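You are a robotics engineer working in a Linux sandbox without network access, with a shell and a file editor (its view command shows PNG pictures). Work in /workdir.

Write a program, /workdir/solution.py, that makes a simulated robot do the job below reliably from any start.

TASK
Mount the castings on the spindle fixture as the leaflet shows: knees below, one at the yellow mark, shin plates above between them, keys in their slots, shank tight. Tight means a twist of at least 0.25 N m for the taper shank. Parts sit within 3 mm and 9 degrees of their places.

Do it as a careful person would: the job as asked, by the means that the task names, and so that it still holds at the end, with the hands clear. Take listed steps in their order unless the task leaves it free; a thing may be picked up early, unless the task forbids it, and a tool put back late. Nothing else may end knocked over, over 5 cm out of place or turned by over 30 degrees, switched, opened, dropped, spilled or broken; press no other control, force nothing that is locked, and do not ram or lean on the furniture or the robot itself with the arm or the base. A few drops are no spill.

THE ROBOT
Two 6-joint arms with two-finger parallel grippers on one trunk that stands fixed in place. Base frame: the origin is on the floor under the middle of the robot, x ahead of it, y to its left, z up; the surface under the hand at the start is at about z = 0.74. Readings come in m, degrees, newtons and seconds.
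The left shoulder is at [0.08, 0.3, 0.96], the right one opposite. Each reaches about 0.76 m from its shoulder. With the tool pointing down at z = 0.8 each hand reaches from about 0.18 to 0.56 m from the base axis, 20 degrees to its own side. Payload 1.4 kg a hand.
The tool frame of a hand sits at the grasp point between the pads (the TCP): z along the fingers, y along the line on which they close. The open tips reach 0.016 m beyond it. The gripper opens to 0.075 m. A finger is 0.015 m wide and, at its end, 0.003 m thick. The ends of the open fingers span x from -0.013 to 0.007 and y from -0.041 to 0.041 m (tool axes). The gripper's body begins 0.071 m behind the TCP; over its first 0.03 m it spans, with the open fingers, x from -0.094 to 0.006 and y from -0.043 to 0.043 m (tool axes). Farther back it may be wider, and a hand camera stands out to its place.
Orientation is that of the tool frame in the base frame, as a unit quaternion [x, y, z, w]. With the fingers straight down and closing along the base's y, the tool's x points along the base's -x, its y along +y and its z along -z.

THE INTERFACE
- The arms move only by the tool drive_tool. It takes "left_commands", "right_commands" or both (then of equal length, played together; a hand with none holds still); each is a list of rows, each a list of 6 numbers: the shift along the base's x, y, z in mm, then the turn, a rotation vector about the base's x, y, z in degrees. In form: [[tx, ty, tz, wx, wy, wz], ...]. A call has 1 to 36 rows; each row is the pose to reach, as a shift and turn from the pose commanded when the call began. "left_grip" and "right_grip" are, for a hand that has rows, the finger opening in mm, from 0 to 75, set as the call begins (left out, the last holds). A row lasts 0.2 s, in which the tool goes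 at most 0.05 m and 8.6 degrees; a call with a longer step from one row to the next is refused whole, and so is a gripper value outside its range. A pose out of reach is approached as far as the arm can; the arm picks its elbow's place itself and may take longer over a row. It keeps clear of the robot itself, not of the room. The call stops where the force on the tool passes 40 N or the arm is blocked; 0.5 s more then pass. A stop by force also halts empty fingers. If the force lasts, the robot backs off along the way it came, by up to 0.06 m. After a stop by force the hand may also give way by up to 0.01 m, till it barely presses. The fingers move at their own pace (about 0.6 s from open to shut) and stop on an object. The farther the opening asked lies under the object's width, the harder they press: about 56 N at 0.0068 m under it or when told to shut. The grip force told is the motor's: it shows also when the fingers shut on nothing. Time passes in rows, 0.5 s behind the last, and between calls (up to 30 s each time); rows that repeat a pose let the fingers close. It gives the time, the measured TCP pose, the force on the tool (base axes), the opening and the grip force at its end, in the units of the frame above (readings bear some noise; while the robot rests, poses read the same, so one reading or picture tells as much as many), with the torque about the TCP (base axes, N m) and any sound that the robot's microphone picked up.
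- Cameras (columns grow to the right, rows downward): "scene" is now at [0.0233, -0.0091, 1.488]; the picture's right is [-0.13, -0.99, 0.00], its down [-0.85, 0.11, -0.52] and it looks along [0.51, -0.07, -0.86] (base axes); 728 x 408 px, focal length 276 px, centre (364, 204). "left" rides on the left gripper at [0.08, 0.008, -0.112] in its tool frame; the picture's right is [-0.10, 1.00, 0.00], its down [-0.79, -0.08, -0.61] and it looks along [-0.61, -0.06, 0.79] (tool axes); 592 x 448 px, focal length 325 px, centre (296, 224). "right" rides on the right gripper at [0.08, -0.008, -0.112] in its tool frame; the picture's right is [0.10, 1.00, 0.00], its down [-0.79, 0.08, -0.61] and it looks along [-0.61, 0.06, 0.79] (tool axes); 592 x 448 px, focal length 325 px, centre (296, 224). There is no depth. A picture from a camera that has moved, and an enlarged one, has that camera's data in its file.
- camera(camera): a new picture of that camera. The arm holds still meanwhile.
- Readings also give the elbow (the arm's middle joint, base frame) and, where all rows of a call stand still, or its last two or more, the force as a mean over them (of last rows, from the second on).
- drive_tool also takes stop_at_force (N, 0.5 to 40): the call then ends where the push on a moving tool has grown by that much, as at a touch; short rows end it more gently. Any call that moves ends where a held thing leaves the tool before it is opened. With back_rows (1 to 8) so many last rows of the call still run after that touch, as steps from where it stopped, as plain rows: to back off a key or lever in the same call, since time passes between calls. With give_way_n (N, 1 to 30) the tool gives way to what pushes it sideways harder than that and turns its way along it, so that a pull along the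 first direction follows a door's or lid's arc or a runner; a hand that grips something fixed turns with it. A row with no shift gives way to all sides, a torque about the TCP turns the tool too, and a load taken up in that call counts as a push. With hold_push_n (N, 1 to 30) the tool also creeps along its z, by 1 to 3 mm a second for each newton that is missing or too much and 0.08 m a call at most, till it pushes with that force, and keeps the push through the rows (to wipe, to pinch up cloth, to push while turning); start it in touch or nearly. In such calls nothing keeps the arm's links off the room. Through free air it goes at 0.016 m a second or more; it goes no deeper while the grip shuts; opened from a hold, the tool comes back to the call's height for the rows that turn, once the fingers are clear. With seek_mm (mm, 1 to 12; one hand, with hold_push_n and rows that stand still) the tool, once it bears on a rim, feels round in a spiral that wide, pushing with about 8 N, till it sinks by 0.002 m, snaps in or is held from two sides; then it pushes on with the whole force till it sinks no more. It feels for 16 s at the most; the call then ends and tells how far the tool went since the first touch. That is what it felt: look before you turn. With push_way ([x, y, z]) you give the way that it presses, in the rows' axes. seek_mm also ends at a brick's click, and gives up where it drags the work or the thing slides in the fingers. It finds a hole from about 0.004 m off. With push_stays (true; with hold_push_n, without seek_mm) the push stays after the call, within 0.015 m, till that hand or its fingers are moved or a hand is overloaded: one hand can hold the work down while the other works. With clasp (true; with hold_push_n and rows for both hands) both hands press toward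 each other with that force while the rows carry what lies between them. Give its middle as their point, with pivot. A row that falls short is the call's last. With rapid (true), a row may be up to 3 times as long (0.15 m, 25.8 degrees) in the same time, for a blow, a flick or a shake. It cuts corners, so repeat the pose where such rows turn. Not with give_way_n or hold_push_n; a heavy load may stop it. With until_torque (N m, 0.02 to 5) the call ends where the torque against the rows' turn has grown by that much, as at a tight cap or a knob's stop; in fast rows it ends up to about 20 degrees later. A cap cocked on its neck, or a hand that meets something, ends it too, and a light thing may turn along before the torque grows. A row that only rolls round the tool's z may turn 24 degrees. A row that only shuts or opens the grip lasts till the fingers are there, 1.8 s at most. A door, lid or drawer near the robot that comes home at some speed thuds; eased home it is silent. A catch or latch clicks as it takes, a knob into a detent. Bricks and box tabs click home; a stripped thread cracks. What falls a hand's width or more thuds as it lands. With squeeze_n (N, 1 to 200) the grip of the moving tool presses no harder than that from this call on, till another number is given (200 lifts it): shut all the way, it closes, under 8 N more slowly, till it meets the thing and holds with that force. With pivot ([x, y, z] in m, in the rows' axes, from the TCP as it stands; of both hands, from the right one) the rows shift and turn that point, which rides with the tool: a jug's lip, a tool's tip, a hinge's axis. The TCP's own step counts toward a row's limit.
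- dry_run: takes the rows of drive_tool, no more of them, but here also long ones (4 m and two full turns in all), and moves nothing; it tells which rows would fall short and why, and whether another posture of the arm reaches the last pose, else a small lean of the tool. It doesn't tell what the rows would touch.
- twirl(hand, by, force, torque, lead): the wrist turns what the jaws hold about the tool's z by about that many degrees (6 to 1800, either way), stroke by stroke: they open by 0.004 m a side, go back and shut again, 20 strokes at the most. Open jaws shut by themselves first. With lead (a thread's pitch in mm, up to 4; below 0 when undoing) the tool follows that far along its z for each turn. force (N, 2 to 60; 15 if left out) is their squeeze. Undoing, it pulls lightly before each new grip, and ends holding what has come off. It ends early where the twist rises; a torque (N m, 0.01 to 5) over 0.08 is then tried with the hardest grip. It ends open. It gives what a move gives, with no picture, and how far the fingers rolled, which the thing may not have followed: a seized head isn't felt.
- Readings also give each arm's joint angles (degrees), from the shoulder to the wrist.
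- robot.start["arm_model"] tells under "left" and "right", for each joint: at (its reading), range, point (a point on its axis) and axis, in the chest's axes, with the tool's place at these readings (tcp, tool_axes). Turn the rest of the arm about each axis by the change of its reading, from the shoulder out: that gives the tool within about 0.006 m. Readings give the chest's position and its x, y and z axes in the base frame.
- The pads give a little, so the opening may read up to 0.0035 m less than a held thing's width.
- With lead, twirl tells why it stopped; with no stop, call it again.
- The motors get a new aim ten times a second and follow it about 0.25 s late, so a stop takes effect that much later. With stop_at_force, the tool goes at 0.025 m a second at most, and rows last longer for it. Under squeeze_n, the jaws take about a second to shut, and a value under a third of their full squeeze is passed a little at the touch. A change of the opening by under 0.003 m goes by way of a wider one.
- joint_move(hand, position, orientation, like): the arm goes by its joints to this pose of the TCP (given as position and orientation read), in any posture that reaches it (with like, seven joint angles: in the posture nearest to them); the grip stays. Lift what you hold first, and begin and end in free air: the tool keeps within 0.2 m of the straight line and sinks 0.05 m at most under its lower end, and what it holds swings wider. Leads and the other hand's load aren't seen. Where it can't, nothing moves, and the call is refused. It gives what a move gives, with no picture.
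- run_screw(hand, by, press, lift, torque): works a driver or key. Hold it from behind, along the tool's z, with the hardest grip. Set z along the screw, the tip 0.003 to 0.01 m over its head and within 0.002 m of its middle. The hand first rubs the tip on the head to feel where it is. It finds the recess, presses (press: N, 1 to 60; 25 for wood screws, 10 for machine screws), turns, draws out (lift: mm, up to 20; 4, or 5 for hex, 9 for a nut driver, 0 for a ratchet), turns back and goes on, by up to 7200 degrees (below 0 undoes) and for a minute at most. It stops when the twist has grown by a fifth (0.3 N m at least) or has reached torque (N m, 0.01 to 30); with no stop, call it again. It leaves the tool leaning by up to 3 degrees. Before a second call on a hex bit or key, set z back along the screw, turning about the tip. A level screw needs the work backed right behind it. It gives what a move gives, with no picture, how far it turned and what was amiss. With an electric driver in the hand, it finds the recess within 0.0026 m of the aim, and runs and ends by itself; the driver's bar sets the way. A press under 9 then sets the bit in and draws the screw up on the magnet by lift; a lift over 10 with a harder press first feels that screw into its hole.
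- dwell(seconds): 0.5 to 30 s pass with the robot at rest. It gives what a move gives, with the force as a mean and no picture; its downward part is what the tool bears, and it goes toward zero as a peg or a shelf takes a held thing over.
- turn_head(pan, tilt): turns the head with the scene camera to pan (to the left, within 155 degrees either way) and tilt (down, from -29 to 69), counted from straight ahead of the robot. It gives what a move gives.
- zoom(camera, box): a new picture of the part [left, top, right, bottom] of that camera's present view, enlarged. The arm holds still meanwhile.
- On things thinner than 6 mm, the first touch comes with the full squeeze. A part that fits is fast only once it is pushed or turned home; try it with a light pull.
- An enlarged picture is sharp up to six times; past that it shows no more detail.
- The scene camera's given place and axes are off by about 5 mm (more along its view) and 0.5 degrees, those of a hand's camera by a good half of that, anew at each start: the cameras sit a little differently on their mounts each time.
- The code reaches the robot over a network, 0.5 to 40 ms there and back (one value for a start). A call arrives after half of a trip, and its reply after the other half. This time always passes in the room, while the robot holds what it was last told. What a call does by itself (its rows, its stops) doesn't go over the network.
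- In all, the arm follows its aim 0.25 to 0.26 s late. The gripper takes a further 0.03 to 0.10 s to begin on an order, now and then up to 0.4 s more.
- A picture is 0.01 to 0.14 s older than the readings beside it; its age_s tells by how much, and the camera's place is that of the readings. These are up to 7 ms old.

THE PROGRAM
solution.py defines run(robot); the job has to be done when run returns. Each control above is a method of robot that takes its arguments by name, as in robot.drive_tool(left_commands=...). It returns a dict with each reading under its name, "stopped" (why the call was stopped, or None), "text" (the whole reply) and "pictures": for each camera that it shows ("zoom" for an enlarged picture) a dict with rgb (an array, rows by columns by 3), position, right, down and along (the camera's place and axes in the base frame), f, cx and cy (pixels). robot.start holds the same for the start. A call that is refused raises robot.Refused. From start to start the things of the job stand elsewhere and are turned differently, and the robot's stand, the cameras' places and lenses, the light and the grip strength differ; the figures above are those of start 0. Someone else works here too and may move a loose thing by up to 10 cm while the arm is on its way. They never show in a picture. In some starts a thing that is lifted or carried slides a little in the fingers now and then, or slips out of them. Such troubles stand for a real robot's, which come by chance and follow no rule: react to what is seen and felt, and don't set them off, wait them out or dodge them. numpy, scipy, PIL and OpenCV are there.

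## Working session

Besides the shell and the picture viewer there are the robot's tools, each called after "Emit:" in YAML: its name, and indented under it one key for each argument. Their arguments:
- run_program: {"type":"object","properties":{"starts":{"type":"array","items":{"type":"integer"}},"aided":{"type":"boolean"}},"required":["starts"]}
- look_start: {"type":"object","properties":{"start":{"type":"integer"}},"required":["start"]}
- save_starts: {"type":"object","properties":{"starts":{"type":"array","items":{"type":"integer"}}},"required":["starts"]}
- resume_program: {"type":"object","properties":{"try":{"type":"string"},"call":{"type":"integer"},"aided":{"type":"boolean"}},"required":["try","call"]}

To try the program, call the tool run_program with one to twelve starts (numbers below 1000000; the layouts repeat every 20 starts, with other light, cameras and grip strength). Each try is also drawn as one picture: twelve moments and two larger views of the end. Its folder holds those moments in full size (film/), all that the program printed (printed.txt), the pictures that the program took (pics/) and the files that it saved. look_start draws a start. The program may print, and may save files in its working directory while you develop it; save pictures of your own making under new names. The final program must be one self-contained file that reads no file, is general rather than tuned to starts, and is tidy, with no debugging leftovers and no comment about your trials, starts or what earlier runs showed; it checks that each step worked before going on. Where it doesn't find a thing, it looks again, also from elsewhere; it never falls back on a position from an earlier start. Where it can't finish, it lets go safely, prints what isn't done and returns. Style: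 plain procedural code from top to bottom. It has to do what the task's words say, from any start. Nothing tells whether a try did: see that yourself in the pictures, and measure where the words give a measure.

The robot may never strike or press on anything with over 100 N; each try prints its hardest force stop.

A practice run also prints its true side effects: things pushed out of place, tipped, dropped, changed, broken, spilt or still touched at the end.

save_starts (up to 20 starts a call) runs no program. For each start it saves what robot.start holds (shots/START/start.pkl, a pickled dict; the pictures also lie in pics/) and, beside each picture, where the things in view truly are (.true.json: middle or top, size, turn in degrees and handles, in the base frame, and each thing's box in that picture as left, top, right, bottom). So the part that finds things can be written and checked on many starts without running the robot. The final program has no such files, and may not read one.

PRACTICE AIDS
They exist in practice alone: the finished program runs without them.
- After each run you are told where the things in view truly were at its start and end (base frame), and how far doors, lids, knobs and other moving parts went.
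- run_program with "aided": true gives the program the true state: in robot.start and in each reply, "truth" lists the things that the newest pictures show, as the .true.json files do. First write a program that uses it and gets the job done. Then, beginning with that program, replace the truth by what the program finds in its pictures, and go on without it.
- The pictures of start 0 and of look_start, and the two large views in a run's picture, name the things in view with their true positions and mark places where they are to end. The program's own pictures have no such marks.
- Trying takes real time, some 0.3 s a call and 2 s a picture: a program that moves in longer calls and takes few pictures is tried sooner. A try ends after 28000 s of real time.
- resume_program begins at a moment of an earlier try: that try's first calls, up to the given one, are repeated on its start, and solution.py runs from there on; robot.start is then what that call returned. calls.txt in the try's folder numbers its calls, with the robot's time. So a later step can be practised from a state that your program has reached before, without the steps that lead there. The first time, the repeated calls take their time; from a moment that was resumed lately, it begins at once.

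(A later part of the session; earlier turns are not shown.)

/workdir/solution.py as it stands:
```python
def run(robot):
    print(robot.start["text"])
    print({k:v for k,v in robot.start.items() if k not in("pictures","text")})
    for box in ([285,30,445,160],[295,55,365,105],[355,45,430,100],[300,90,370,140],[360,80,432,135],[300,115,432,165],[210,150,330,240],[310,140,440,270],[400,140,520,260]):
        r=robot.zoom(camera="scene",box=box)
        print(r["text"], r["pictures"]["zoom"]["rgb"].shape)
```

View /workdir/tmp/a.png

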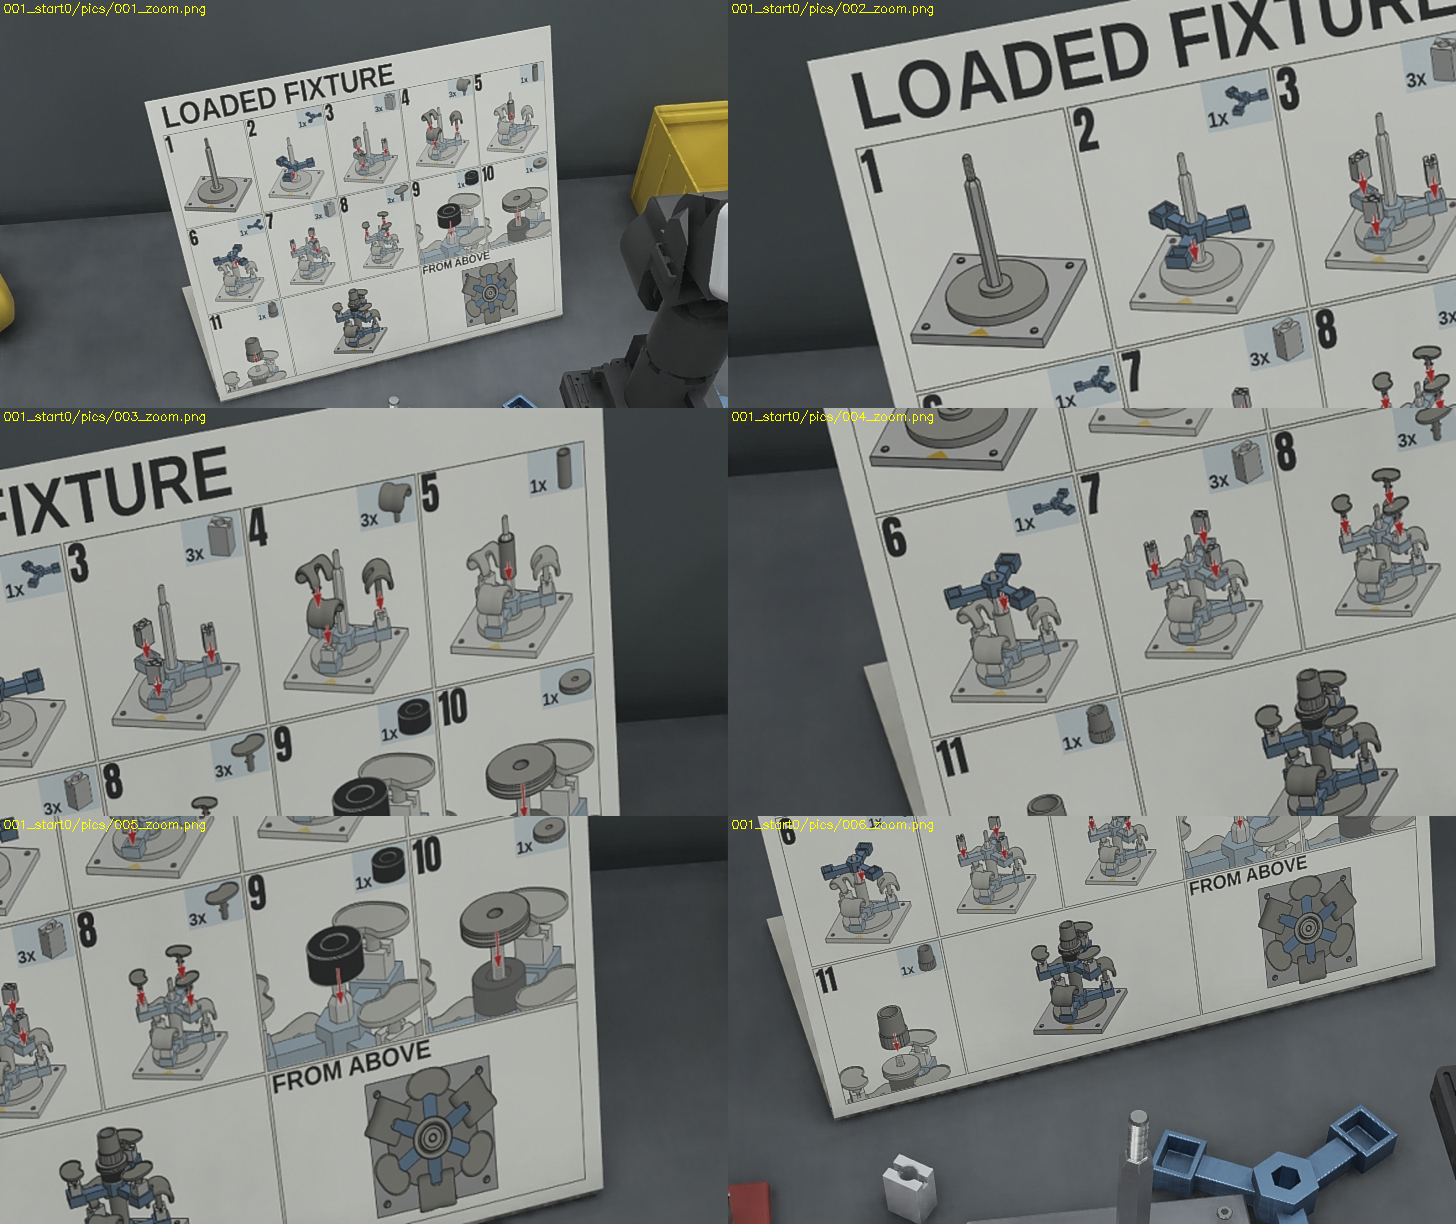

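View /workdir/tmp/b.png

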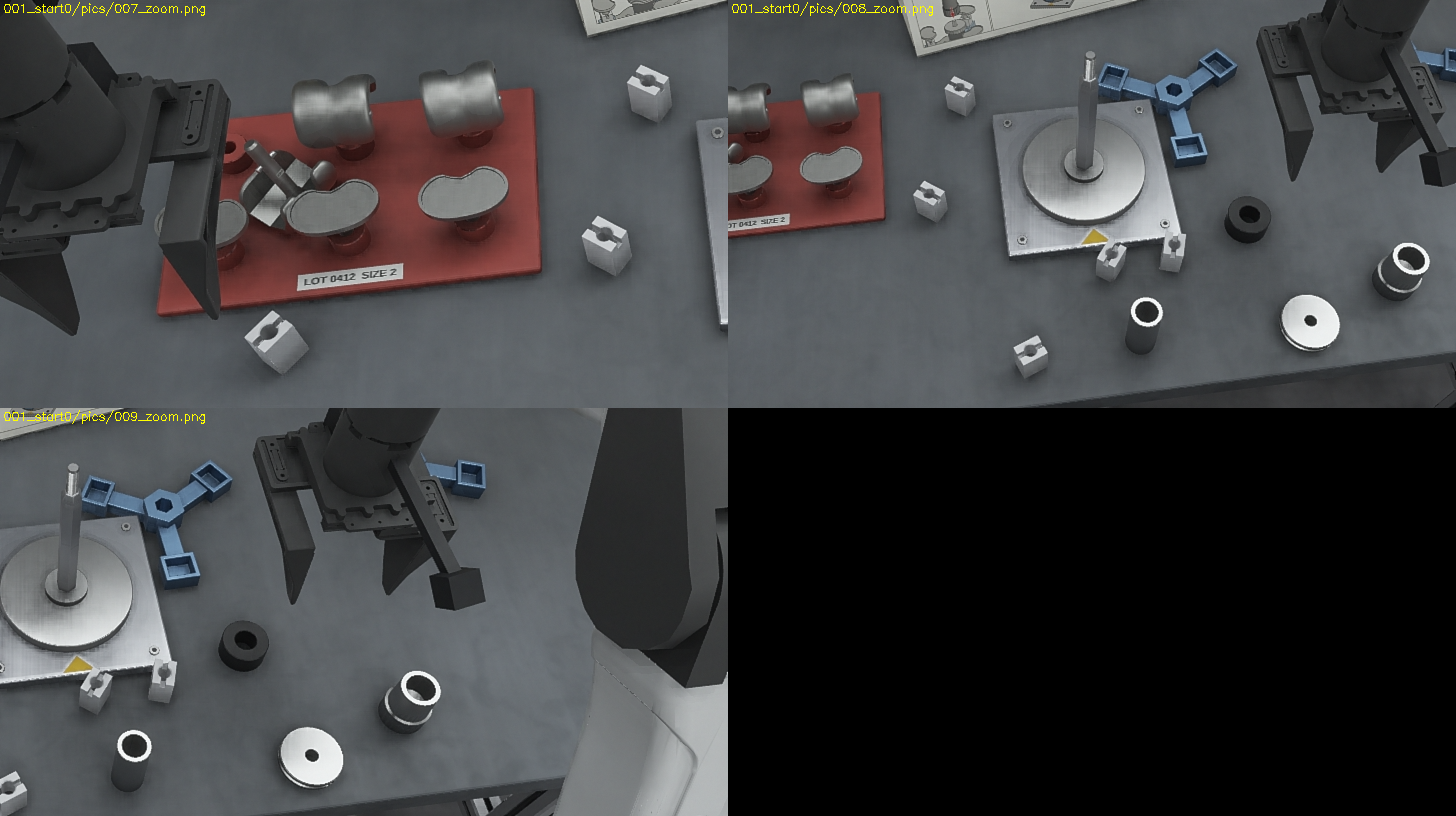

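```bash
cd /workdir; cat > tools/lay.py <<'E'
import json,pickle
for s in range(20):
    T={}
    for c in('scene','left','right'):
        for t in json.load(open(f'shots/{s}/pics/000_{c}.true.json'))['things']:
            T[(t['name'],tuple(t.get('centre',t.get('top',[]))))]=t
    st=pickle.load(open(f'shots/{s}/start.pkl','rb'))
    p=st['pictures']['scene']
    print('==',s,len(T),'cam',p['position'],p['f'],st['head pan, tilt'],st['chest position'],st['left_position'])
    by={}
    for (n,c),t in sorted(T.items()):
        by.setdefault((n,tuple(t['size'])),[]).append(f"({c[0]*1000:.0f},{c[1]*1000:.0f},{c[2]*1000:.0f} y{t['yaw']:.0f}"+(f" T{t['tilt']}" if t['tilt']>3 else '')+')')
    for k,v in by.items(): print('  ',k[0],[int(x*1000) for x in k[1]],' '.join(v))
E
python3 tools/lay.py
```

```text
== 0 16 cam [ 0.0233 -0.0091  1.488 ] 276.3 [-7.5, 58.8] [0.0, 0.0001, 0.96] [0.3976, 0.3013, 0.8826]
   collar [42, 42, 22] (423,-252,751 y-154)
   small knee casting [51, 49, 66] (550,271,780 y-33 T161) (592,144,781 y-83) (592,230,781 y-89)
   small shin plate [59, 37, 44] (511,229,770 y-80) (511,314,770 y-99) (512,144,770 y-83)
   socket bush [24, 19, 34] (307,-24,757 y-69) (393,-110,757 y143) (395,-170,757 y162) (434,271,757 y-43) (480,55,757 y52) (606,16,757 y54)
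   spacer tube [28, 28, 65] (317,-126,772 y-148)
   star deck [159, 137, 25] (568,-209,752 y-88) (624,-462,752 y99)
== 1 16 cam [ 0.0191 -0.0087  1.484 ] 259.0 [-7.7, 62.2] [-0.0001, 0.0, 0.96] [0.3983, 0.2996, 0.8826]
   collar [42, 42, 22] (366,-298,751 y-24)
   small knee casting [51, 49, 66] (616,451,781 y-96) (624,280,781 y-80) (632,352,781 y-95)
   small shin plate [59, 37, 44] (536,447,770 y-96) (540,362,770 y-88) (543,277,770 y-80)
   socket bush [24, 19, 34] (301,203,757 y49) (347,116,757 y82) (369,384,757 y72) (377,17,757 y-122) (401,465,757 y98) (420,375,757 y64)
   spacer tube [28, 28, 65] (643,94,772 y-169)
   star deck [159, 137, 25] (482,-109,752 y-100) (626,-354,752 y-22)
== 2 16 cam [ 0.0175 -0.0182  1.4842] 317.6 [-16.0, 61.9] [0.0001, 0.0001, 0.96] [0.3975, 0.3001, 0.883]
   rack flange [54, 54, 11] (387,-394,745 y-29)
   small knee casting [51, 49, 66] (599,193,770 y-69 T77) (637,95,781 y-83) (637,265,781 y-99)
   small shin plate [59, 37, 44] (556,179,770 y-80) (557,95,770 y-83) (557,265,770 y-99)
   socket bush [24, 19, 34] (364,-12,757 y127) (383,-220,757 y99) (391,198,757 y155) (406,255,757 y101) (471,176,757 y-132) (759,165,757 y-177)
   spacer tube [28, 28, 65] (376,-118,772 y-50)
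   star deck [159, 137, 25] (547,-297,752 y-31) (555,-504,752 y3)
== 3 16 cam [0.028  0.0046 1.4927] 286.1 [3.5, 55.0] [-0.0001, -0.0001, 0.9599] [0.3969, 0.303, 0.8822]
   collar [42, 42, 22] (377,-120,751 y34)
   small knee casting [51, 49, 66] (585,310,781 y-91) (585,395,781 y-99) (586,225,781 y-83)
   small shin plate [59, 37, 44] (493,200,770 y-153) (504,394,770 y-99) (505,309,770 y-91)
   socket bush [24, 19, 34] (313,105,757 y24) (333,-18,757 y-84) (338,30,757 y-114) (353,150,757 y164) (601,38,757 y180) (736,272,757 y-166)
   spacer tube [28, 28, 65] (652,-250,772 y131)
   star deck [159, 137, 25] (524,-187,752 y2) (600,-405,752 y-146)
== 4 16 cam [0.0098 0.0162 1.4775] 250.1 [16.2, 68.1] [-0.0001, -0.0, 0.9599] [0.3982, 0.3009, 0.8824]
   collar [42, 42, 22] (384,-208,751 y81)
   rack flange [54, 54, 11] (366,-318,745 y-103)
   small knee casting [51, 49, 66] (566,331,781 y-87) (578,501,781 y-103)
   small shin plate [59, 37, 44] (486,337,770 y-87) (492,422,770 y-95) (498,507,770 y-103)
   socket bush [24, 19, 34] (315,161,757 y-54) (334,357,757 y-37) (338,226,757 y147) (382,57,757 y-53) (440,251,757 y64) (541,249,757 y48)
   spacer tube [28, 28, 65] (620,184,772 y-144)
   star deck [159, 137, 25] (561,-109,752 y113) (600,-381,752 y38)
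== 5 16 cam [ 0.0267 -0.0032  1.4912] 250.5 [-2.5, 56.2] [0.0001, -0.0, 0.9601] [0.3978, 0.3001, 0.8829]
   rack flange [54, 54, 11] (298,-412,745 y96)
   small knee casting [51, 49, 66] (455,7,781 y-18 T163) (564,110,781 y-98) (575,195,781 y-106)
   small shin plate [59, 37, 44] (474,37,770 y-110) (484,120,770 y-98) (495,205,770 y-106)
   socket bush [24, 19, 34] (275,339,757 y156) (318,-52,757 y11) (321,83,757 y-122) (339,-166,757 y-129) (348,-110,757 y-92) (373,369,757 y46)
   spacer tube [28, 28, 65] (260,-167,772 y139)
   star deck [159, 137, 25] (495,-459,752 y-180) (503,-275,752 y-23)
== 6 16 cam [ 0.0329 -0.0026  1.4989] 292.3 [-1.9, 50.3] [-0.0001, -0.0001, 0.96] [0.3979, 0.3021, 0.8835]
   collar [42, 42, 22] (356,-422,751 y-173)
   small knee casting [51, 49, 66] (577,357,781 y-92) (588,273,781 y-84) (598,188,781 y-76)
   small shin plate [59, 37, 44] (498,348,770 y-92) (508,263,770 y-84) (518,178,770 y-76)
   socket bush [24, 19, 34] (300,89,757 y159) (311,37,757 y177) (368,179,757 y-107) (373,331,757 y-179) (419,282,757 y130) (569,49,757 y-103)
   spacer tube [28, 28, 65] (464,-305,772 y-174)
   star deck [159, 137, 25] (502,-536,752 y33) (603,-284,752 y-119)
== 7 16 cam [ 3.1100e-02 -9.0000e-04  1.4964e+00] 275.2 [-0.7, 52.2] [-0.0001, 0.0, 0.9601] [0.3987, 0.2997, 0.8828]
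   collar [42, 42, 22] (472,-521,751 y-20)
   small knee casting [51, 49, 66] (579,268,781 y-95) (585,183,781 y-87) (604,108,781 y-38 T5)
   small shin plate [59, 37, 44] (499,263,770 y-95) (505,178,770 y-87) (526,73,770 y95)
   socket bush [24, 19, 34] (357,79,757 y-83) (380,-103,757 y-26) (385,162,757 y-157) (414,-142,757 y176) (416,207,757 y-31) (435,-41,757 y-31)
   spacer tube [28, 28, 65] (499,-45,772 y24)
   star deck [159, 137, 25] (622,-542,752 y-11) (651,-331,752 y-7)
== 8 16 cam [ 2.4000e-02 -1.0000e-03  1.4882e+00] 326.9 [-0.9, 58.6] [-0.0, 0.0001, 0.9601] [0.3978, 0.2999, 0.8824]
   collar [42, 42, 22] (378,-110,751 y155)
   small knee casting [51, 49, 66] (534,189,781 y-93) (549,273,781 y-101) (564,357,781 y-109)
   small shin plate [59, 37, 44] (455,203,770 y-93) (465,361,770 y158) (470,287,770 y-101)
   socket bush [24, 19, 34] (307,85,757 y121) (354,388,757 y38) (371,34,757 y34) (428,497,757 y-18) (615,81,757 y-121) (638,-15,757 y-110)
   spacer tube [28, 28, 65] (585,-100,772 y176)
   star deck [159, 137, 25] (416,-455,752 y174) (551,-250,752 y-101)
== 9 16 cam [ 0.0195 -0.0192  1.4864] 291.8 [-16.3, 60.1] [-0.0001, 0.0, 0.96] [0.3972, 0.2994, 0.8823]
   collar [42, 42, 22] (339,-254,751 y-103)
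   small knee casting [51, 49, 66] (634,91,781 y-88) (641,176,781 y-96) (649,261,781 y-104)
   small shin plate [59, 37, 44] (554,98,770 y-88) (561,182,770 y-96) (572,291,770 y65)
   socket bush [24, 19, 34] (349,65,757 y68) (350,263,757 y-11) (394,114,757 y167) (450,216,757 y-33) (480,170,757 y-88) (481,286,757 y-150)
   spacer tube [28, 28, 65] (605,-6,772 y169)
   star deck [159, 137, 25] (484,-276,752 y0) (494,-520,752 y55)
== 10 16 cam [ 0.0282 -0.0161  1.495 ] 315.0 [-12.2, 53.3] [-0.0, -0.0001, 0.9601] [0.3993, 0.2996, 0.8828]
   collar [42, 42, 22] (310,-356,751 y-126)
   small knee casting [51, 49, 66] (601,65,781 y-88) (608,150,781 y-96) (615,235,781 y-104)
   small shin plate [59, 37, 44] (521,71,770 y-88) (528,156,770 y-96) (535,241,770 y-104)
   socket bush [24, 19, 34] (336,-24,757 y10) (383,265,757 y-61) (386,-40,757 y-35) (409,143,757 y178) (431,374,757 y-130) (648,-15,757 y65)
   spacer tube [28, 28, 65] (299,-200,772 y-88)
   star deck [159, 137, 25] (475,-261,752 y-123) (486,-491,752 y70)
== 11 16 cam [0.0315 0.0099 1.4979] 297.6 [7.3, 51.1] [0.0, 0.0001, 0.96] [0.3928, 0.3022, 0.889]
   collar [42, 42, 22] (373,-349,751 y109)
   rack flange [54, 54, 11] (357,-430,745 y164)
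   small knee casting [51, 49, 66] (646,148,781 y-87) (651,233,781 y-95) (657,318,781 y-103)
   small shin plate [59, 37, 44] (547,137,770 y32) (571,238,770 y-95) (576,323,770 y-103)
   socket bush [24, 19, 34] (352,343,757 y-75) (360,44,757 y37) (409,121,757 y-50) (463,152,757 y-133) (521,56,757 y1)
   spacer tube [28, 28, 65] (439,-118,772 y121)
   star deck [159, 137, 25] (541,-481,752 y26) (607,-239,752 y156)
== 12 16 cam [ 0.0251 -0.0089  1.4899] 251.3 [-7.1, 57.2] [0.0001, -0.0001, 0.9599] [0.3977, 0.2986, 0.8834]
   collar [42, 42, 22] (370,-398,751 y-97)
   small knee casting [51, 49, 66] (581,459,781 y-96) (585,374,781 y-88) (589,288,781 y-80)
   small shin plate [59, 37, 44] (487,379,770 y16) (501,455,770 y-96) (508,285,770 y-80)
   socket bush [24, 19, 34] (321,443,757 y0) (332,249,757 y-3) (336,120,757 y161) (385,319,757 y119) (401,-44,757 y-160) (642,78,757 y-65)
   spacer tube [28, 28, 65] (597,112,772 y68)
   star deck [159, 137, 25] (502,-427,752 y-13) (532,-125,752 y-113)
== 13 16 cam [0.0177 0.0086 1.4826] 249.9 [7.7, 63.4] [-0.0002, 0.0, 0.96] [0.3929, 0.3005, 0.8897]
   collar [42, 42, 22] (403,-344,751 y9)
   small knee casting [51, 49, 66] (583,328,780 y12 T149) (614,188,781 y-87) (620,273,781 y-76)
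   small shin plate [59, 37, 44] (534,194,770 y-87) (540,279,770 y-95) (547,364,770 y-103)
   socket bush [24, 19, 34] (315,202,757 y-117) (316,141,757 y10) (322,403,757 y-123) (354,26,757 y0) (402,146,757 y51) (539,504,757 y-63)
   spacer tube [28, 28, 65] (629,27,772 y49)
   star deck [159, 137, 25] (513,-160,752 y-109) (583,-485,752 y70)
== 14 16 cam [ 1.3800e-02 -1.2000e-03  1.4788e+00] 254.2 [-1.2, 66.8] [0.0, 0.0001, 0.9599] [0.397, 0.2998, 0.8827]
   collar [42, 42, 22] (373,-263,751 y14)
   small knee casting [51, 49, 66] (584,407,781 y-81) (611,326,781 y-73) (638,245,781 y-65)
   small shin plate [59, 37, 44] (508,382,770 y-81) (535,301,770 y-73) (561,220,770 y-65)
   socket bush [24, 19, 34] (311,81,757 y67) (317,277,757 y36) (331,397,757 y64) (384,462,757 y16) (389,161,757 y-51) (508,132,757 y-161)
   spacer tube [28, 28, 65] (270,-143,772 y-57)
   star deck [159, 137, 25] (575,-132,752 y-104) (592,-418,752 y-149)
== 15 16 cam [ 0.0237 -0.0142  1.4893] 320.7 [-11.5, 57.7] [0.0001, -0.0002, 0.9601] [0.3981, 0.2998, 0.8821]
   collar [42, 42, 22] (350,-66,751 y76)
   small knee casting [51, 49, 66] (594,390,781 y-86) (613,307,781 y-78) (765,322,759 y132 T64)
   small shin plate [59, 37, 44] (516,372,770 y-86) (535,289,770 y-78) (554,206,770 y-70)
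   socket bush [24, 19, 34] (307,208,757 y-76) (327,53,757 y49) (333,258,757 y6) (368,171,757 y-1) (431,385,757 y70) (546,127,757 y93)
   spacer tube [28, 28, 65] (404,-132,772 y-113)
   star deck [159, 137, 25] (492,-466,752 y42) (557,-183,752 y-143)
== 16 16 cam [0.0292 0.0026 1.4941] 261.7 [2.0, 53.9] [-0.0001, -0.0, 0.96] [0.3986, 0.2977, 0.8822]
   collar [42, 42, 22] (343,-31,751 y21)
   small knee casting [51, 49, 66] (576,292,781 y-97) (579,207,781 y-89) (610,81,767 y171 T58)
   small shin plate [59, 37, 44] (496,289,770 y-97) (497,95,770 y39) (498,204,770 y-89)
   socket bush [24, 19, 34] (371,85,757 y92) (373,175,757 y-175) (390,36,757 y6) (415,246,757 y-137) (425,119,757 y117) (747,170,757 y100)
   spacer tube [28, 28, 65] (381,-351,772 y56)
   star deck [159, 137, 25] (536,-215,752 y-109) (580,-481,752 y-153)
== 17 16 cam [0.011  0.0053 1.4769] 259.2 [5.3, 68.8] [-0.0, 0.0, 0.9601] [0.3973, 0.3021, 0.8828]
   collar [42, 42, 22] (301,-307,751 y-14)
   small knee casting [51, 49, 66] (548,263,781 y-97) (551,178,781 y-89) (554,93,781 y-81)
   small shin plate [59, 37, 44] (468,260,770 y-97) (471,175,770 y-89) (474,90,770 y-81)
   socket bush [24, 19, 34] (303,359,757 y-44) (331,119,757 y-111) (356,317,757 y-159) (386,132,757 y103) (470,17,757 y77) (552,-37,757 y-26)
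   spacer tube [28, 28, 65] (314,-185,772 y127)
   star deck [159, 137, 25] (466,-274,752 y108) (530,-535,752 y52)
== 18 16 cam [0.0263 0.0061 1.4909] 276.1 [4.8, 56.4] [-0.0001, 0.0001, 0.9601] [0.4004, 0.3036, 0.8817]
   collar [42, 42, 22] (448,-450,751 y149)
   small knee casting [51, 49, 66] (642,276,781 y-98) (644,190,781 y-90) (646,105,781 y-82)
   small shin plate [59, 37, 44] (547,266,770 y-33) (564,188,770 y-90) (566,103,770 y-82)
   socket bush [24, 19, 34] (316,292,757 y97) (338,112,757 y-170) (354,-76,757 y-65) (366,255,757 y61) (434,64,757 y-151) (518,21,757 y-5)
   spacer tube [28, 28, 65] (398,-254,772 y-76)
   star deck [159, 137, 25] (600,-314,752 y54) (610,-531,752 y93)
== 19 16 cam [ 0.0283 -0.0072  1.4934] 312.9 [-5.5, 54.5] [0.0001, -0.0001, 0.9601] [0.3976, 0.2997, 0.8827]
   collar [42, 42, 22] (406,-357,751 y130)
   small knee casting [51, 49, 66] (573,89,781 y-85) (576,174,781 y-93) (578,259,781 y-101)
   small shin plate [59, 37, 44] (488,275,770 y60) (493,91,770 y-85) (495,176,770 y-93)
   socket bush [24, 19, 34] (330,-122,757 y-5) (336,-25,757 y-160) (375,26,757 y-150) (396,366,757 y-32) (398,-55,757 y-133) (411,176,757 y79)
   spacer tube [28, 28, 65] (653,-157,772 y132)
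   star deck [159, 137, 25] (536,-311,752 y-93) (578,-550,752 y115)
```

```bash
cd /workdir; cat > tools/crops.py <<'E'
import pickle,cv2,numpy as np,sys
def ortho(p,x0,x1,y0,y1,res,z=0.75):
    xs=np.arange(x1,x0,-res);ys=np.arange(y1,y0,-res)
    X,Y=np.meshgrid(xs,ys,indexing='ij')
    P=np.stack([X,Y,np.full_like(X,z)],-1)-p['position']
    d=P@p['along'];u=p['cx']+p['f']*(P@p['right'])/d;v=p['cy']+p['f']*(P@p['down'])/d
    return cv2.remap(p['rgb'],u.astype('f4'),v.astype('f4'),cv2.INTER_CUBIC)
for k in range(2):
    ims=[]
    for s in range(k*10,k*10+10):
        st=pickle.load(open(f'shots/{s}/start.pkl','rb'))
        im=ortho(st['pictures']['scene'],0.2,0.85,-0.75,0.75,0.002)[:,:,::-1].copy()
        cv2.putText(im,str(s),(5,20),0,0.7,(0,255,255),2);ims.append(im)
    cv2.imwrite(f'tmp/o{k}.png',np.vstack([np.hstack(ims[i:i+2]) for i in range(0,10,2)]))
E
python3 tools/crops.py
```

```text
(no output)
```

View /workdir/tmp/o0.png

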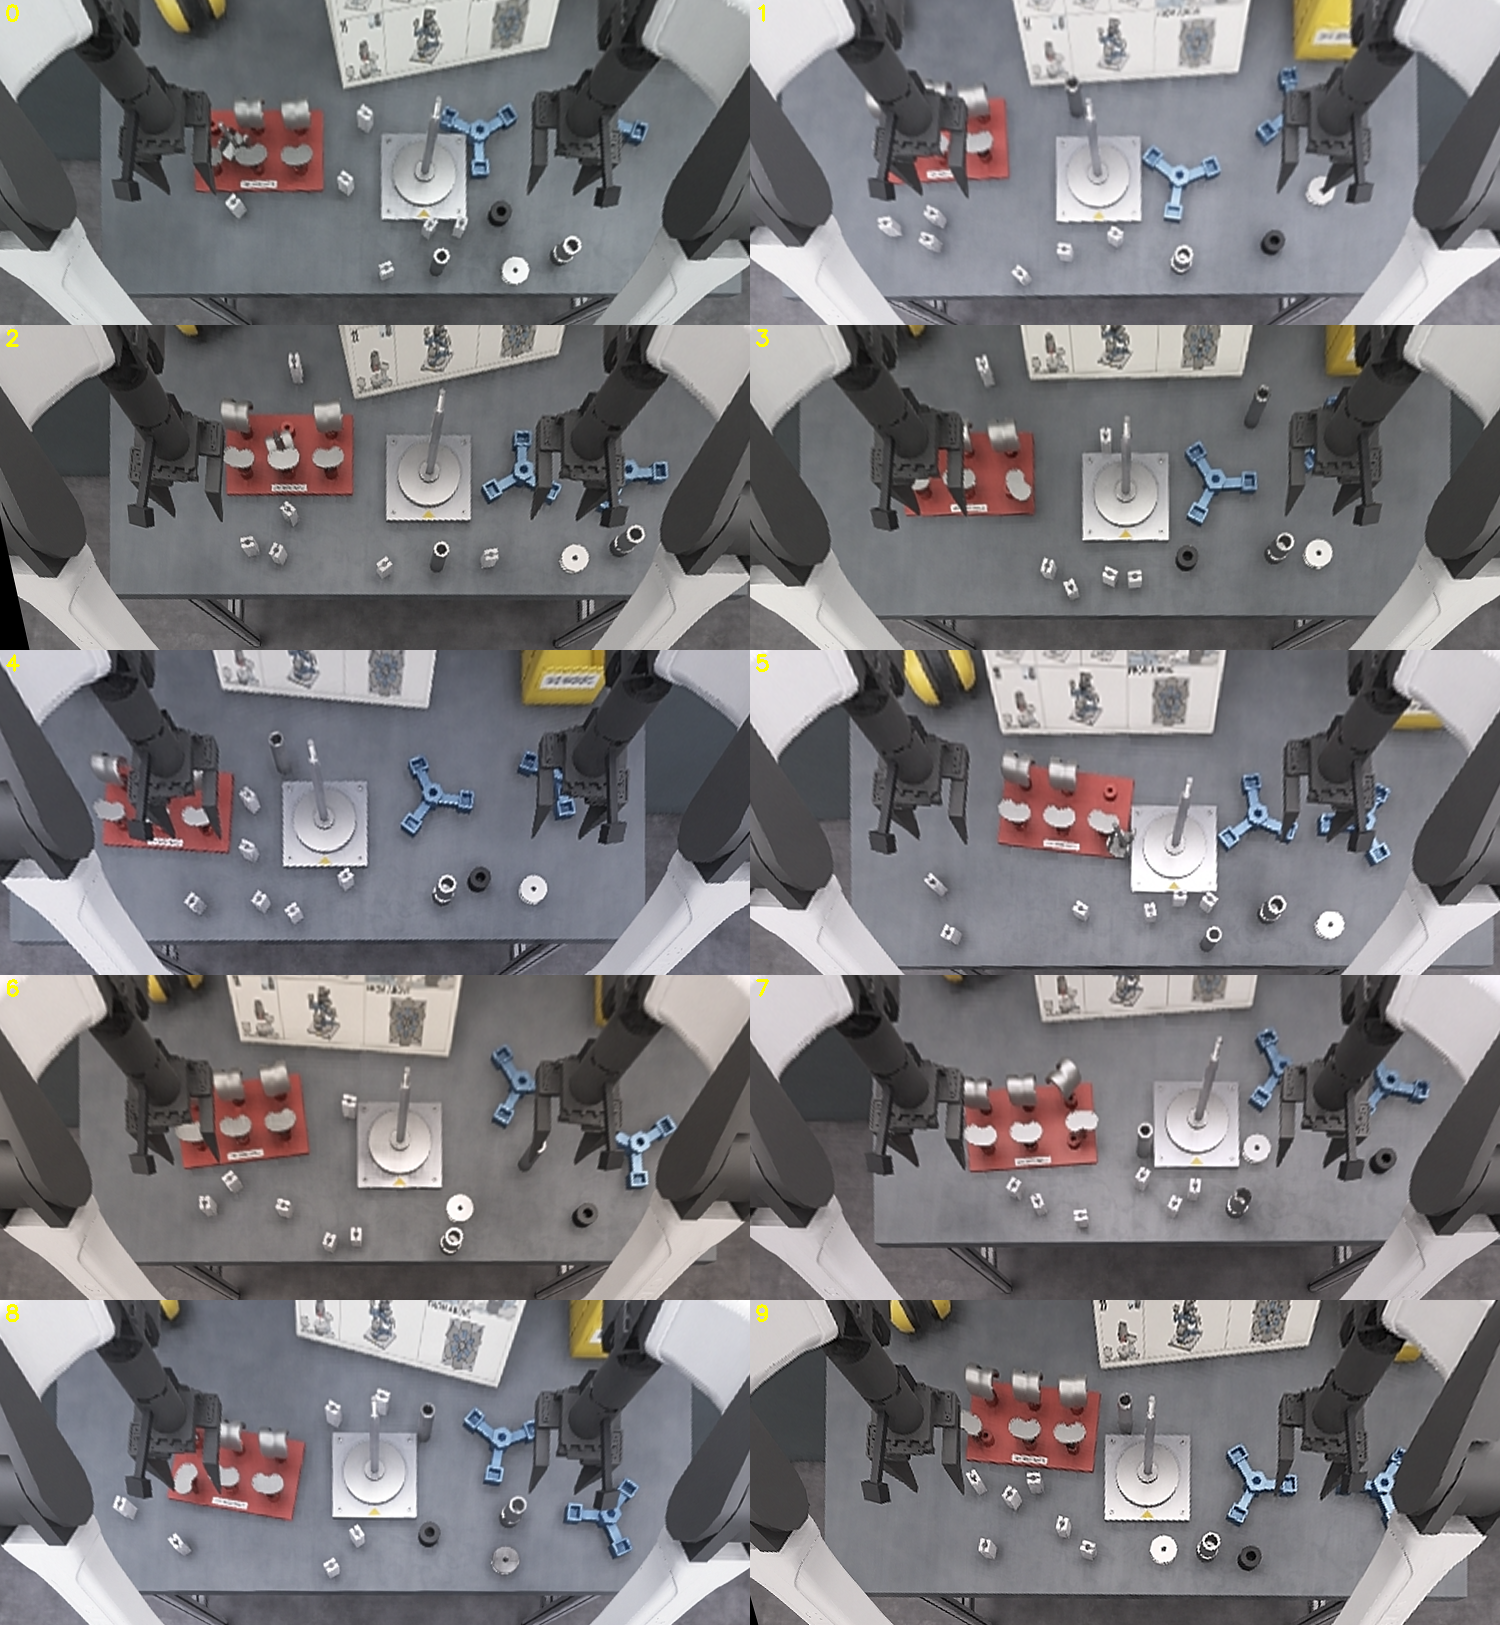

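View /workdir/tmp/o1.png

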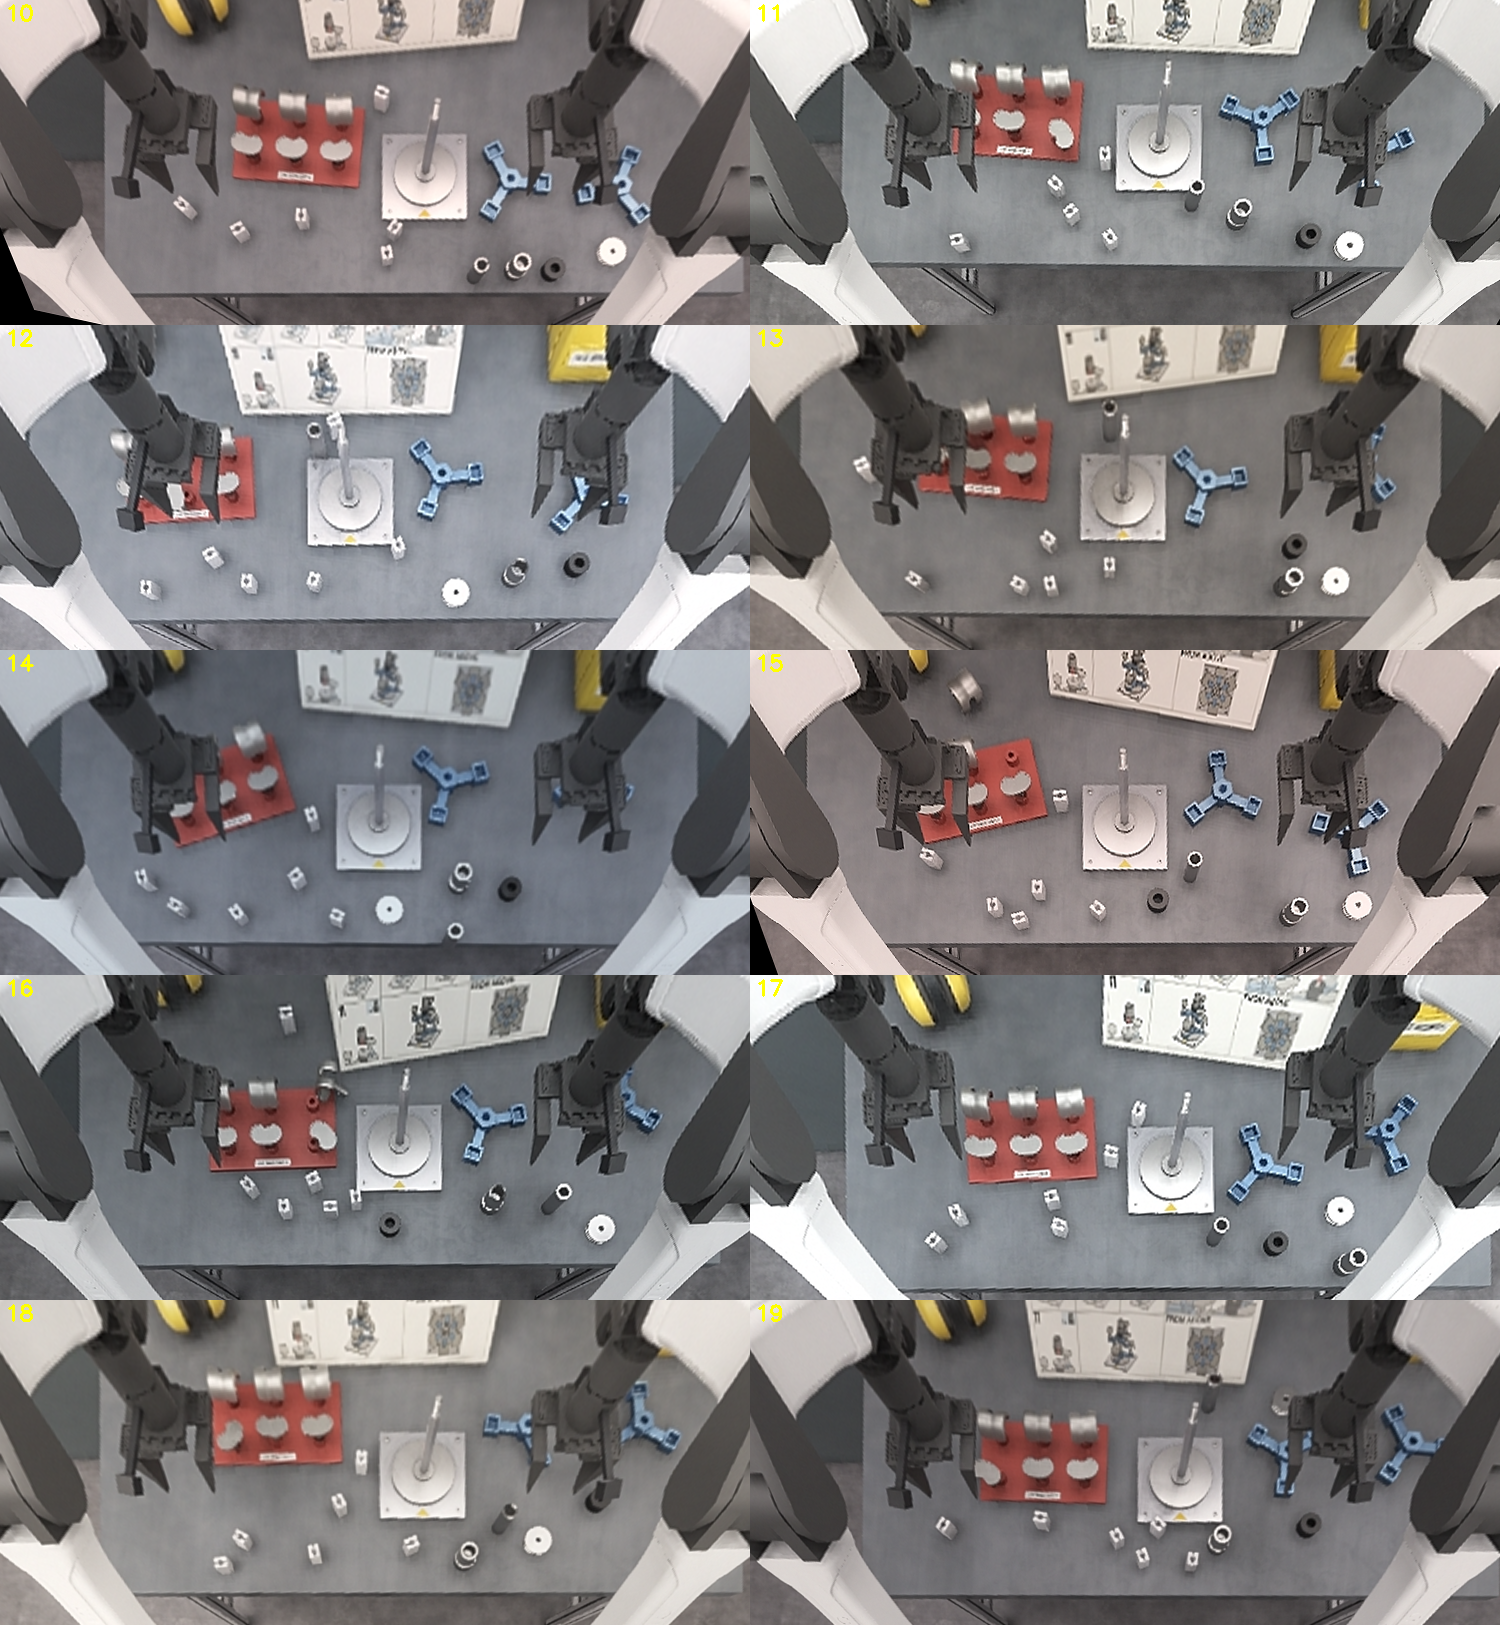

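```bash
cd /workdir; mkdir -p src exp; cat > src/00_head.py <<'E'
import itertools

import cv2
import numpy as np
from scipy.spatial.transform import Rotation

RAD = np.pi / 180
X, Y, Z = np.eye(3)
HANDS = ("left", "right")
E
cat > src/10_geom.py <<'E'
# ---------------------------------------------------------------- poses (4 x 4 matrices, mm)

def rot(vector):
    return cv2.Rodrigues(np.asarray(vector, float))[0]


def rotvec(R):
    return Rotation.from_matrix(R[..., :3, :3]).as_rotvec()


def pose(p=(0, 0, 0), R=None):
    T = np.eye(4)
    T[:3, 3] = p
    if R is not None:
        T[:3, :3] = R
    return T


def turn(axis, degrees, p=(0, 0, 0)):
    return pose(p, rot(np.asarray(axis) * degrees * RAD))


def inv(T):
    return pose(-T[:3, :3].T @ T[:3, 3], T[:3, :3].T)


def apply(T, points):
    return np.asarray(points) @ T[:3, :3].T + T[:3, 3]


def shifted(T, by):
    return pose(T[:3, 3] + by, T[:3, :3])


def norm(v):
    return np.linalg.norm(v, axis=-1)


def unit(v):
    return v / np.maximum(norm(v), 1e-9)[..., None]
E
cat > src/20_kin.py <<'E'
# ---------------------------------------------------------------- the arms' kinematics

UPPER_ARM, FOREARM, FOREARM_KINK = 264.0, np.hypot(245, 60), np.arctan2(60, 245)
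SHOULDER_OUT, WRIST, TOOL = 20.0, 74.0, np.array([44.0, 0.0, 166.3])
ROOT = {"left": np.array([60.0, 300.0, 960.0]), "right": np.array([60.0, -300.0, 960.0])}
SIDE = {"left": -1, "right": 1}
LIMITS = np.array([[-148, 173], [-88, 118], [2, 175], [-88, 88], [2, 178], [-118, 118]]) * RAD


def links(hand, q):
    """The frames of the six joints and of the tool."""
    s = SIDE[hand]
    steps = (pose(ROOT[hand], rot(Z * s * q[0])), pose(X * SHOULDER_OUT, rot(Y * q[1])),
             pose(Z * UPPER_ARM, rot(Y * q[2])), pose((-60, 0, 245), rot(Y * q[3])),
             pose(Z * WRIST, rot(X * s * (q[4] - np.pi / 2))), pose(R=rot(Z * s * q[5])), pose(TOOL))
    return list(itertools.accumulate(steps, np.matmul))


def forward(hand, q):
    return links(hand, q)[-1]


def inverse(hand, T):
    """Joint angles for tool poses, and by how much they stay inside the arm's range."""
    s, R = SIDE[hand], T[..., :3, :3]
    w = T[..., :3, 3] - R @ TOOL - ROOT[hand]
    pan = np.arctan2(w[..., 1], w[..., 0])
    c, n = np.cos(pan)[..., None], np.sin(pan)[..., None]
    ahead, aside = c * R[..., 0, :] + n * R[..., 1, :], c * R[..., 1, :] - n * R[..., 0, :]
    pitch = np.arctan2(ahead[..., 2], R[..., 2, 2]) % (2 * np.pi)
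    swing = np.arcsin(np.clip(-aside[..., 2], -1, 1))
    roll = np.arctan2(aside[..., 0], aside[..., 1])
    out = np.hypot(w[..., 0], w[..., 1]) - SHOULDER_OUT - WRIST * np.sin(pitch)
    up = w[..., 2] - WRIST * np.cos(pitch)
    bend = np.arccos(np.clip((out ** 2 + up ** 2 - UPPER_ARM ** 2 - FOREARM ** 2) / (2 * UPPER_ARM * FOREARM), -1, 1))
    lift = np.arctan2(out, up) - np.arctan2(FOREARM * np.sin(bend), UPPER_ARM + FOREARM * np.cos(bend))
    elbow = bend + FOREARM_KINK
    q = np.stack([s * pan, lift, elbow, pitch - lift - elbow, np.pi / 2 + s * swing, s * roll], -1)
    room = np.minimum(q - LIMITS[:, 0], LIMITS[:, 1] - q).min(-1)
    return q, np.minimum(room, (bend - 15 * RAD) / 2)
E
cat > tools/t_kin.py <<'E'
import pickle
for f in ('00_head','10_geom','20_kin'): exec(open(f'src/{f}.py').read())
np.set_printoptions(precision=3,suppress=True,linewidth=160)
for s in (0,11,13,18):
    st=pickle.load(open(f'shots/{s}/start.pkl','rb'))
    for h in HANDS:
        m=st['arm_model'][h]
        q=np.delete(m['at'],2)*RAD
        T=forward(h,q)
        print(h,T[:3,3]-np.array(m['tcp'])*1000-np.array(st['chest position'])*1000, T[:3,3]-np.array(st[h+'_position'])*1000, rotvec(T[:3,:3]@np.array(m['tool_axes']))/RAD,(inverse(h,T)[0]-q).round(6).any(), st[h+'_joint angles'], st[h+'_position'])
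    for c in HANDS:
        p=st['pictures'][c];m=st['arm_model'][c]
        T=forward(c,np.delete(m['at'],2)*RAD)
        C=inv(T)@pose(p['position']*1000,np.array([p['right'],p['down'],p['along']]).T)
        print(C[:3].T.ravel(),p['f'])
E
python3 tools/t_kin.py; pip list 2>/dev/null | head -40; which gcc g++
```

```text
left [ 0.009 -0.103 -0.034] [ 0.109  0.097 -0.234] [-0.001 -0.003 -0.003] False [-0.2, 27.2, 0.0, 93.2, 59.7, 90.0, -0.2] [0.3976, 0.3013, 0.8826]
right [ 0.029 -0.088  0.041] [ 0.029 -0.088  0.141] [-0.002 -0.006  0.004] False [0.2, 27.2, 0.0, 93.1, 59.9, 90.2, -0.2] [0.3976, -0.2996, 0.8825]
[  -0.098    0.995   -0.001   -0.787   -0.078   -0.613   -0.61    -0.059    0.79    79.787    8.052 -112.434] 325.1
[   0.097    0.995   -0.001   -0.787    0.077   -0.613   -0.61     0.06     0.79    79.622   -8.773 -111.62 ] 325.1
left [-0.05  -0.137  0.024] [-0.25   0.063 -0.076] [-0.003  0.002  0.   ] False [-0.2, 27.0, 0.0, 92.2, 62.3, 90.3, -0.2] [0.3928, 0.3022, 0.889]
right [ 0.03  -0.042  0.011] [ 0.03  -0.042  0.111] [ 0.    -0.009  0.008] False [-0.2, 27.1, 0.0, 93.3, 60.0, 89.7, -0.2] [0.3965, -0.3004, 0.8825]
[  -0.093    0.996   -0.001   -0.788   -0.074   -0.611   -0.609   -0.056    0.791   80.144    7.91  -112.05 ] 325.1
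[   0.101    0.995   -0.001   -0.788    0.08    -0.611   -0.608    0.063    0.792   79.248   -8.199 -111.625] 325.1
left [ 0.154 -0.013  0.002] [-0.146  0.087  0.102] [-0.001 -0.002  0.004] False [0.2, 27.0, 0.0, 92.0, 62.5, 90.6, -0.2] [0.3929, 0.3005, 0.8897]
right [ 0.212 -0.051  0.036] [0.212 0.049 0.036] [-0.002  0.006 -0.004] False [-0.2, 27.2, 0.0, 93.2, 60.1, 90.2, -0.2] [0.3956, -0.3021, 0.8825]
[  -0.096    0.995   -0.001   -0.787   -0.076   -0.612   -0.609   -0.057    0.791   80.114    8.021 -112.228] 325.1
[   0.1      0.995   -0.001   -0.787    0.078   -0.612   -0.609    0.062    0.791   79.168   -7.232 -111.724] 325.1
left [ 0.152 -0.105 -0.074] [-0.048 -0.005  0.026] [ 0.    -0.011  0.005] False [-0.3, 27.3, 0.0, 93.2, 59.1, 90.6, -0.2] [0.4004, 0.3036, 0.8817]
right [ 0.076 -0.094 -0.137] [-0.024  0.006 -0.137] [ 0.002 -0.006  0.002] False [0.3, 27.2, 0.0, 93.2, 59.6, 90.2, -0.2] [0.3984, -0.2991, 0.8823]
[  -0.098    0.995   -0.001   -0.787   -0.078   -0.612   -0.609   -0.06     0.791   79.981    7.953 -112.212] 325.1
[   0.097    0.995   -0.      -0.787    0.076   -0.613   -0.61     0.06     0.79    80.413   -7.271 -111.754] 325.1which: no gcc in (/usr/local/sbin:/usr/local/bin:/usr/sbin:/usr/bin:/sbin:/bin)
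which: no g++ in (/usr/local/sbin:/usr/local/bin:/usr/sbin:/usr/bin:/sbin:/bin)
```

```bash
cd /workdir; cat > exp/rec.py <<'E'

import pickle, time as _time
np.set_printoptions(precision=2,suppress=True,linewidth=170)
class Rec:
    def __init__(s,robot):
        s.r=robot; s.start=robot.start; s.Refused=robot.Refused; s.f=open('log.pkl','wb'); s.n=0; s.put('start',{},robot.start,0)
    def put(s,name,kw,out,dt):
        o=dict(out); o['pictures']={k:{a:b for a,b in v.items() if a!='rgb'} for k,v in out.get('pictures',{}).items()}
        pickle.dump((s.n,name,kw,o,dt),s.f); s.f.flush()
    def __getattr__(s,name):
        def call(**kw):
            t=_time.time(); s.n+=1; out=getattr(s.r,name)(**kw); s.put(name,kw,out,_time.time()-t); return out
        return call
E
cat > exp/base0.py <<'E'

def read(r,h):
    return pose(np.array(r[h+'_position'])*1000,Rotation.from_quat(r[h+'_orientation']).as_matrix())
CMD={}
def rows(h,Ts):
    return [np.r_[T[:3,3]-CMD[h][:3,3],rotvec(T[:3,:3]@CMD[h][:3,:3].T)/RAD].tolist() for T in Ts]
def drive(robot,h,Ts,**kw):
    r=robot.drive_tool(**{h+'_commands':rows(h,Ts)},**kw); CMD[h]=Ts[-1]
    if r['stopped']: print('STOP',r['stopped'])
    return r
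def go(robot,h,T,**kw):
    A=CMD[h]; d=T[:3,3]-A[:3,3]; w=rotvec(T[:3,:3]@A[:3,:3].T)
    n=int(max(norm(d)/30,norm(w)/RAD/7))+1
    return drive(robot,h,[pose(A[:3,3]+d*k/n,rot(w*k/n)@A[:3,:3]) for k in range(1,n+1)],**kw)
def tool(p,yaw=0,tilt=0,roll=0):
    return turn(Z,yaw,p)@turn(Y,180-tilt)@turn(Z,roll)
E
cat > exp/e1.py <<'E'
def run(robot):
    robot=Rec(robot)
    for h in HANDS: CMD[h]=read(robot.start,h)
    h='right'
    for k in range(3):
        r=drive(robot,h,[CMD[h]]); print(r['text'] if k==0 else r['right_position'], list(r['pictures']))
    print(robot.dry_run(right_commands=[[400,0,0,0,0,0]])['text'])
    r=go(robot,h,tool((400,-200,950),15,15)); print(r['text'])
    for ax in (X,Y,Z):
        for d in [2]*6+[-2]*10+[2]*4:
            r=drive(robot,h,[shifted(CMD[h],ax*d)])
            T=read(r,h)
            print(r['time_s'],CMD[h][:3,3],T[:3,3],(inverse(h,T)[0]-inverse(h,CMD[h])[0])/RAD,r[h+'_contact_force'])
    for k in range(3):
        r=robot.dwell(seconds=2+k*4); print(r['time_s'],r['right_position'],r['right_contact_force'])
    r=go(robot,h,tool((600,-150,1000),15,30))
    r=robot.camera(camera='right'); print(r['text'])
    for b in ([0,100,300,330],[150,100,450,330],[290,100,590,330]): r=robot.zoom(camera='right',box=b)
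    print(r)
E
cat > tools/mk.sh <<'E'
#!/bin/bash
# mk.sh file... : concatenates into solution.py
cd /workdir; for f in "$@"; do cat $f; echo; echo; done > solution.py; python3 -m py_compile solution.py
E
chmod +x tools/mk.sh; tools/mk.sh src/00* src/10* src/20* exp/rec.py exp/base0.py exp/e1.py
```

```text
(no output)
```

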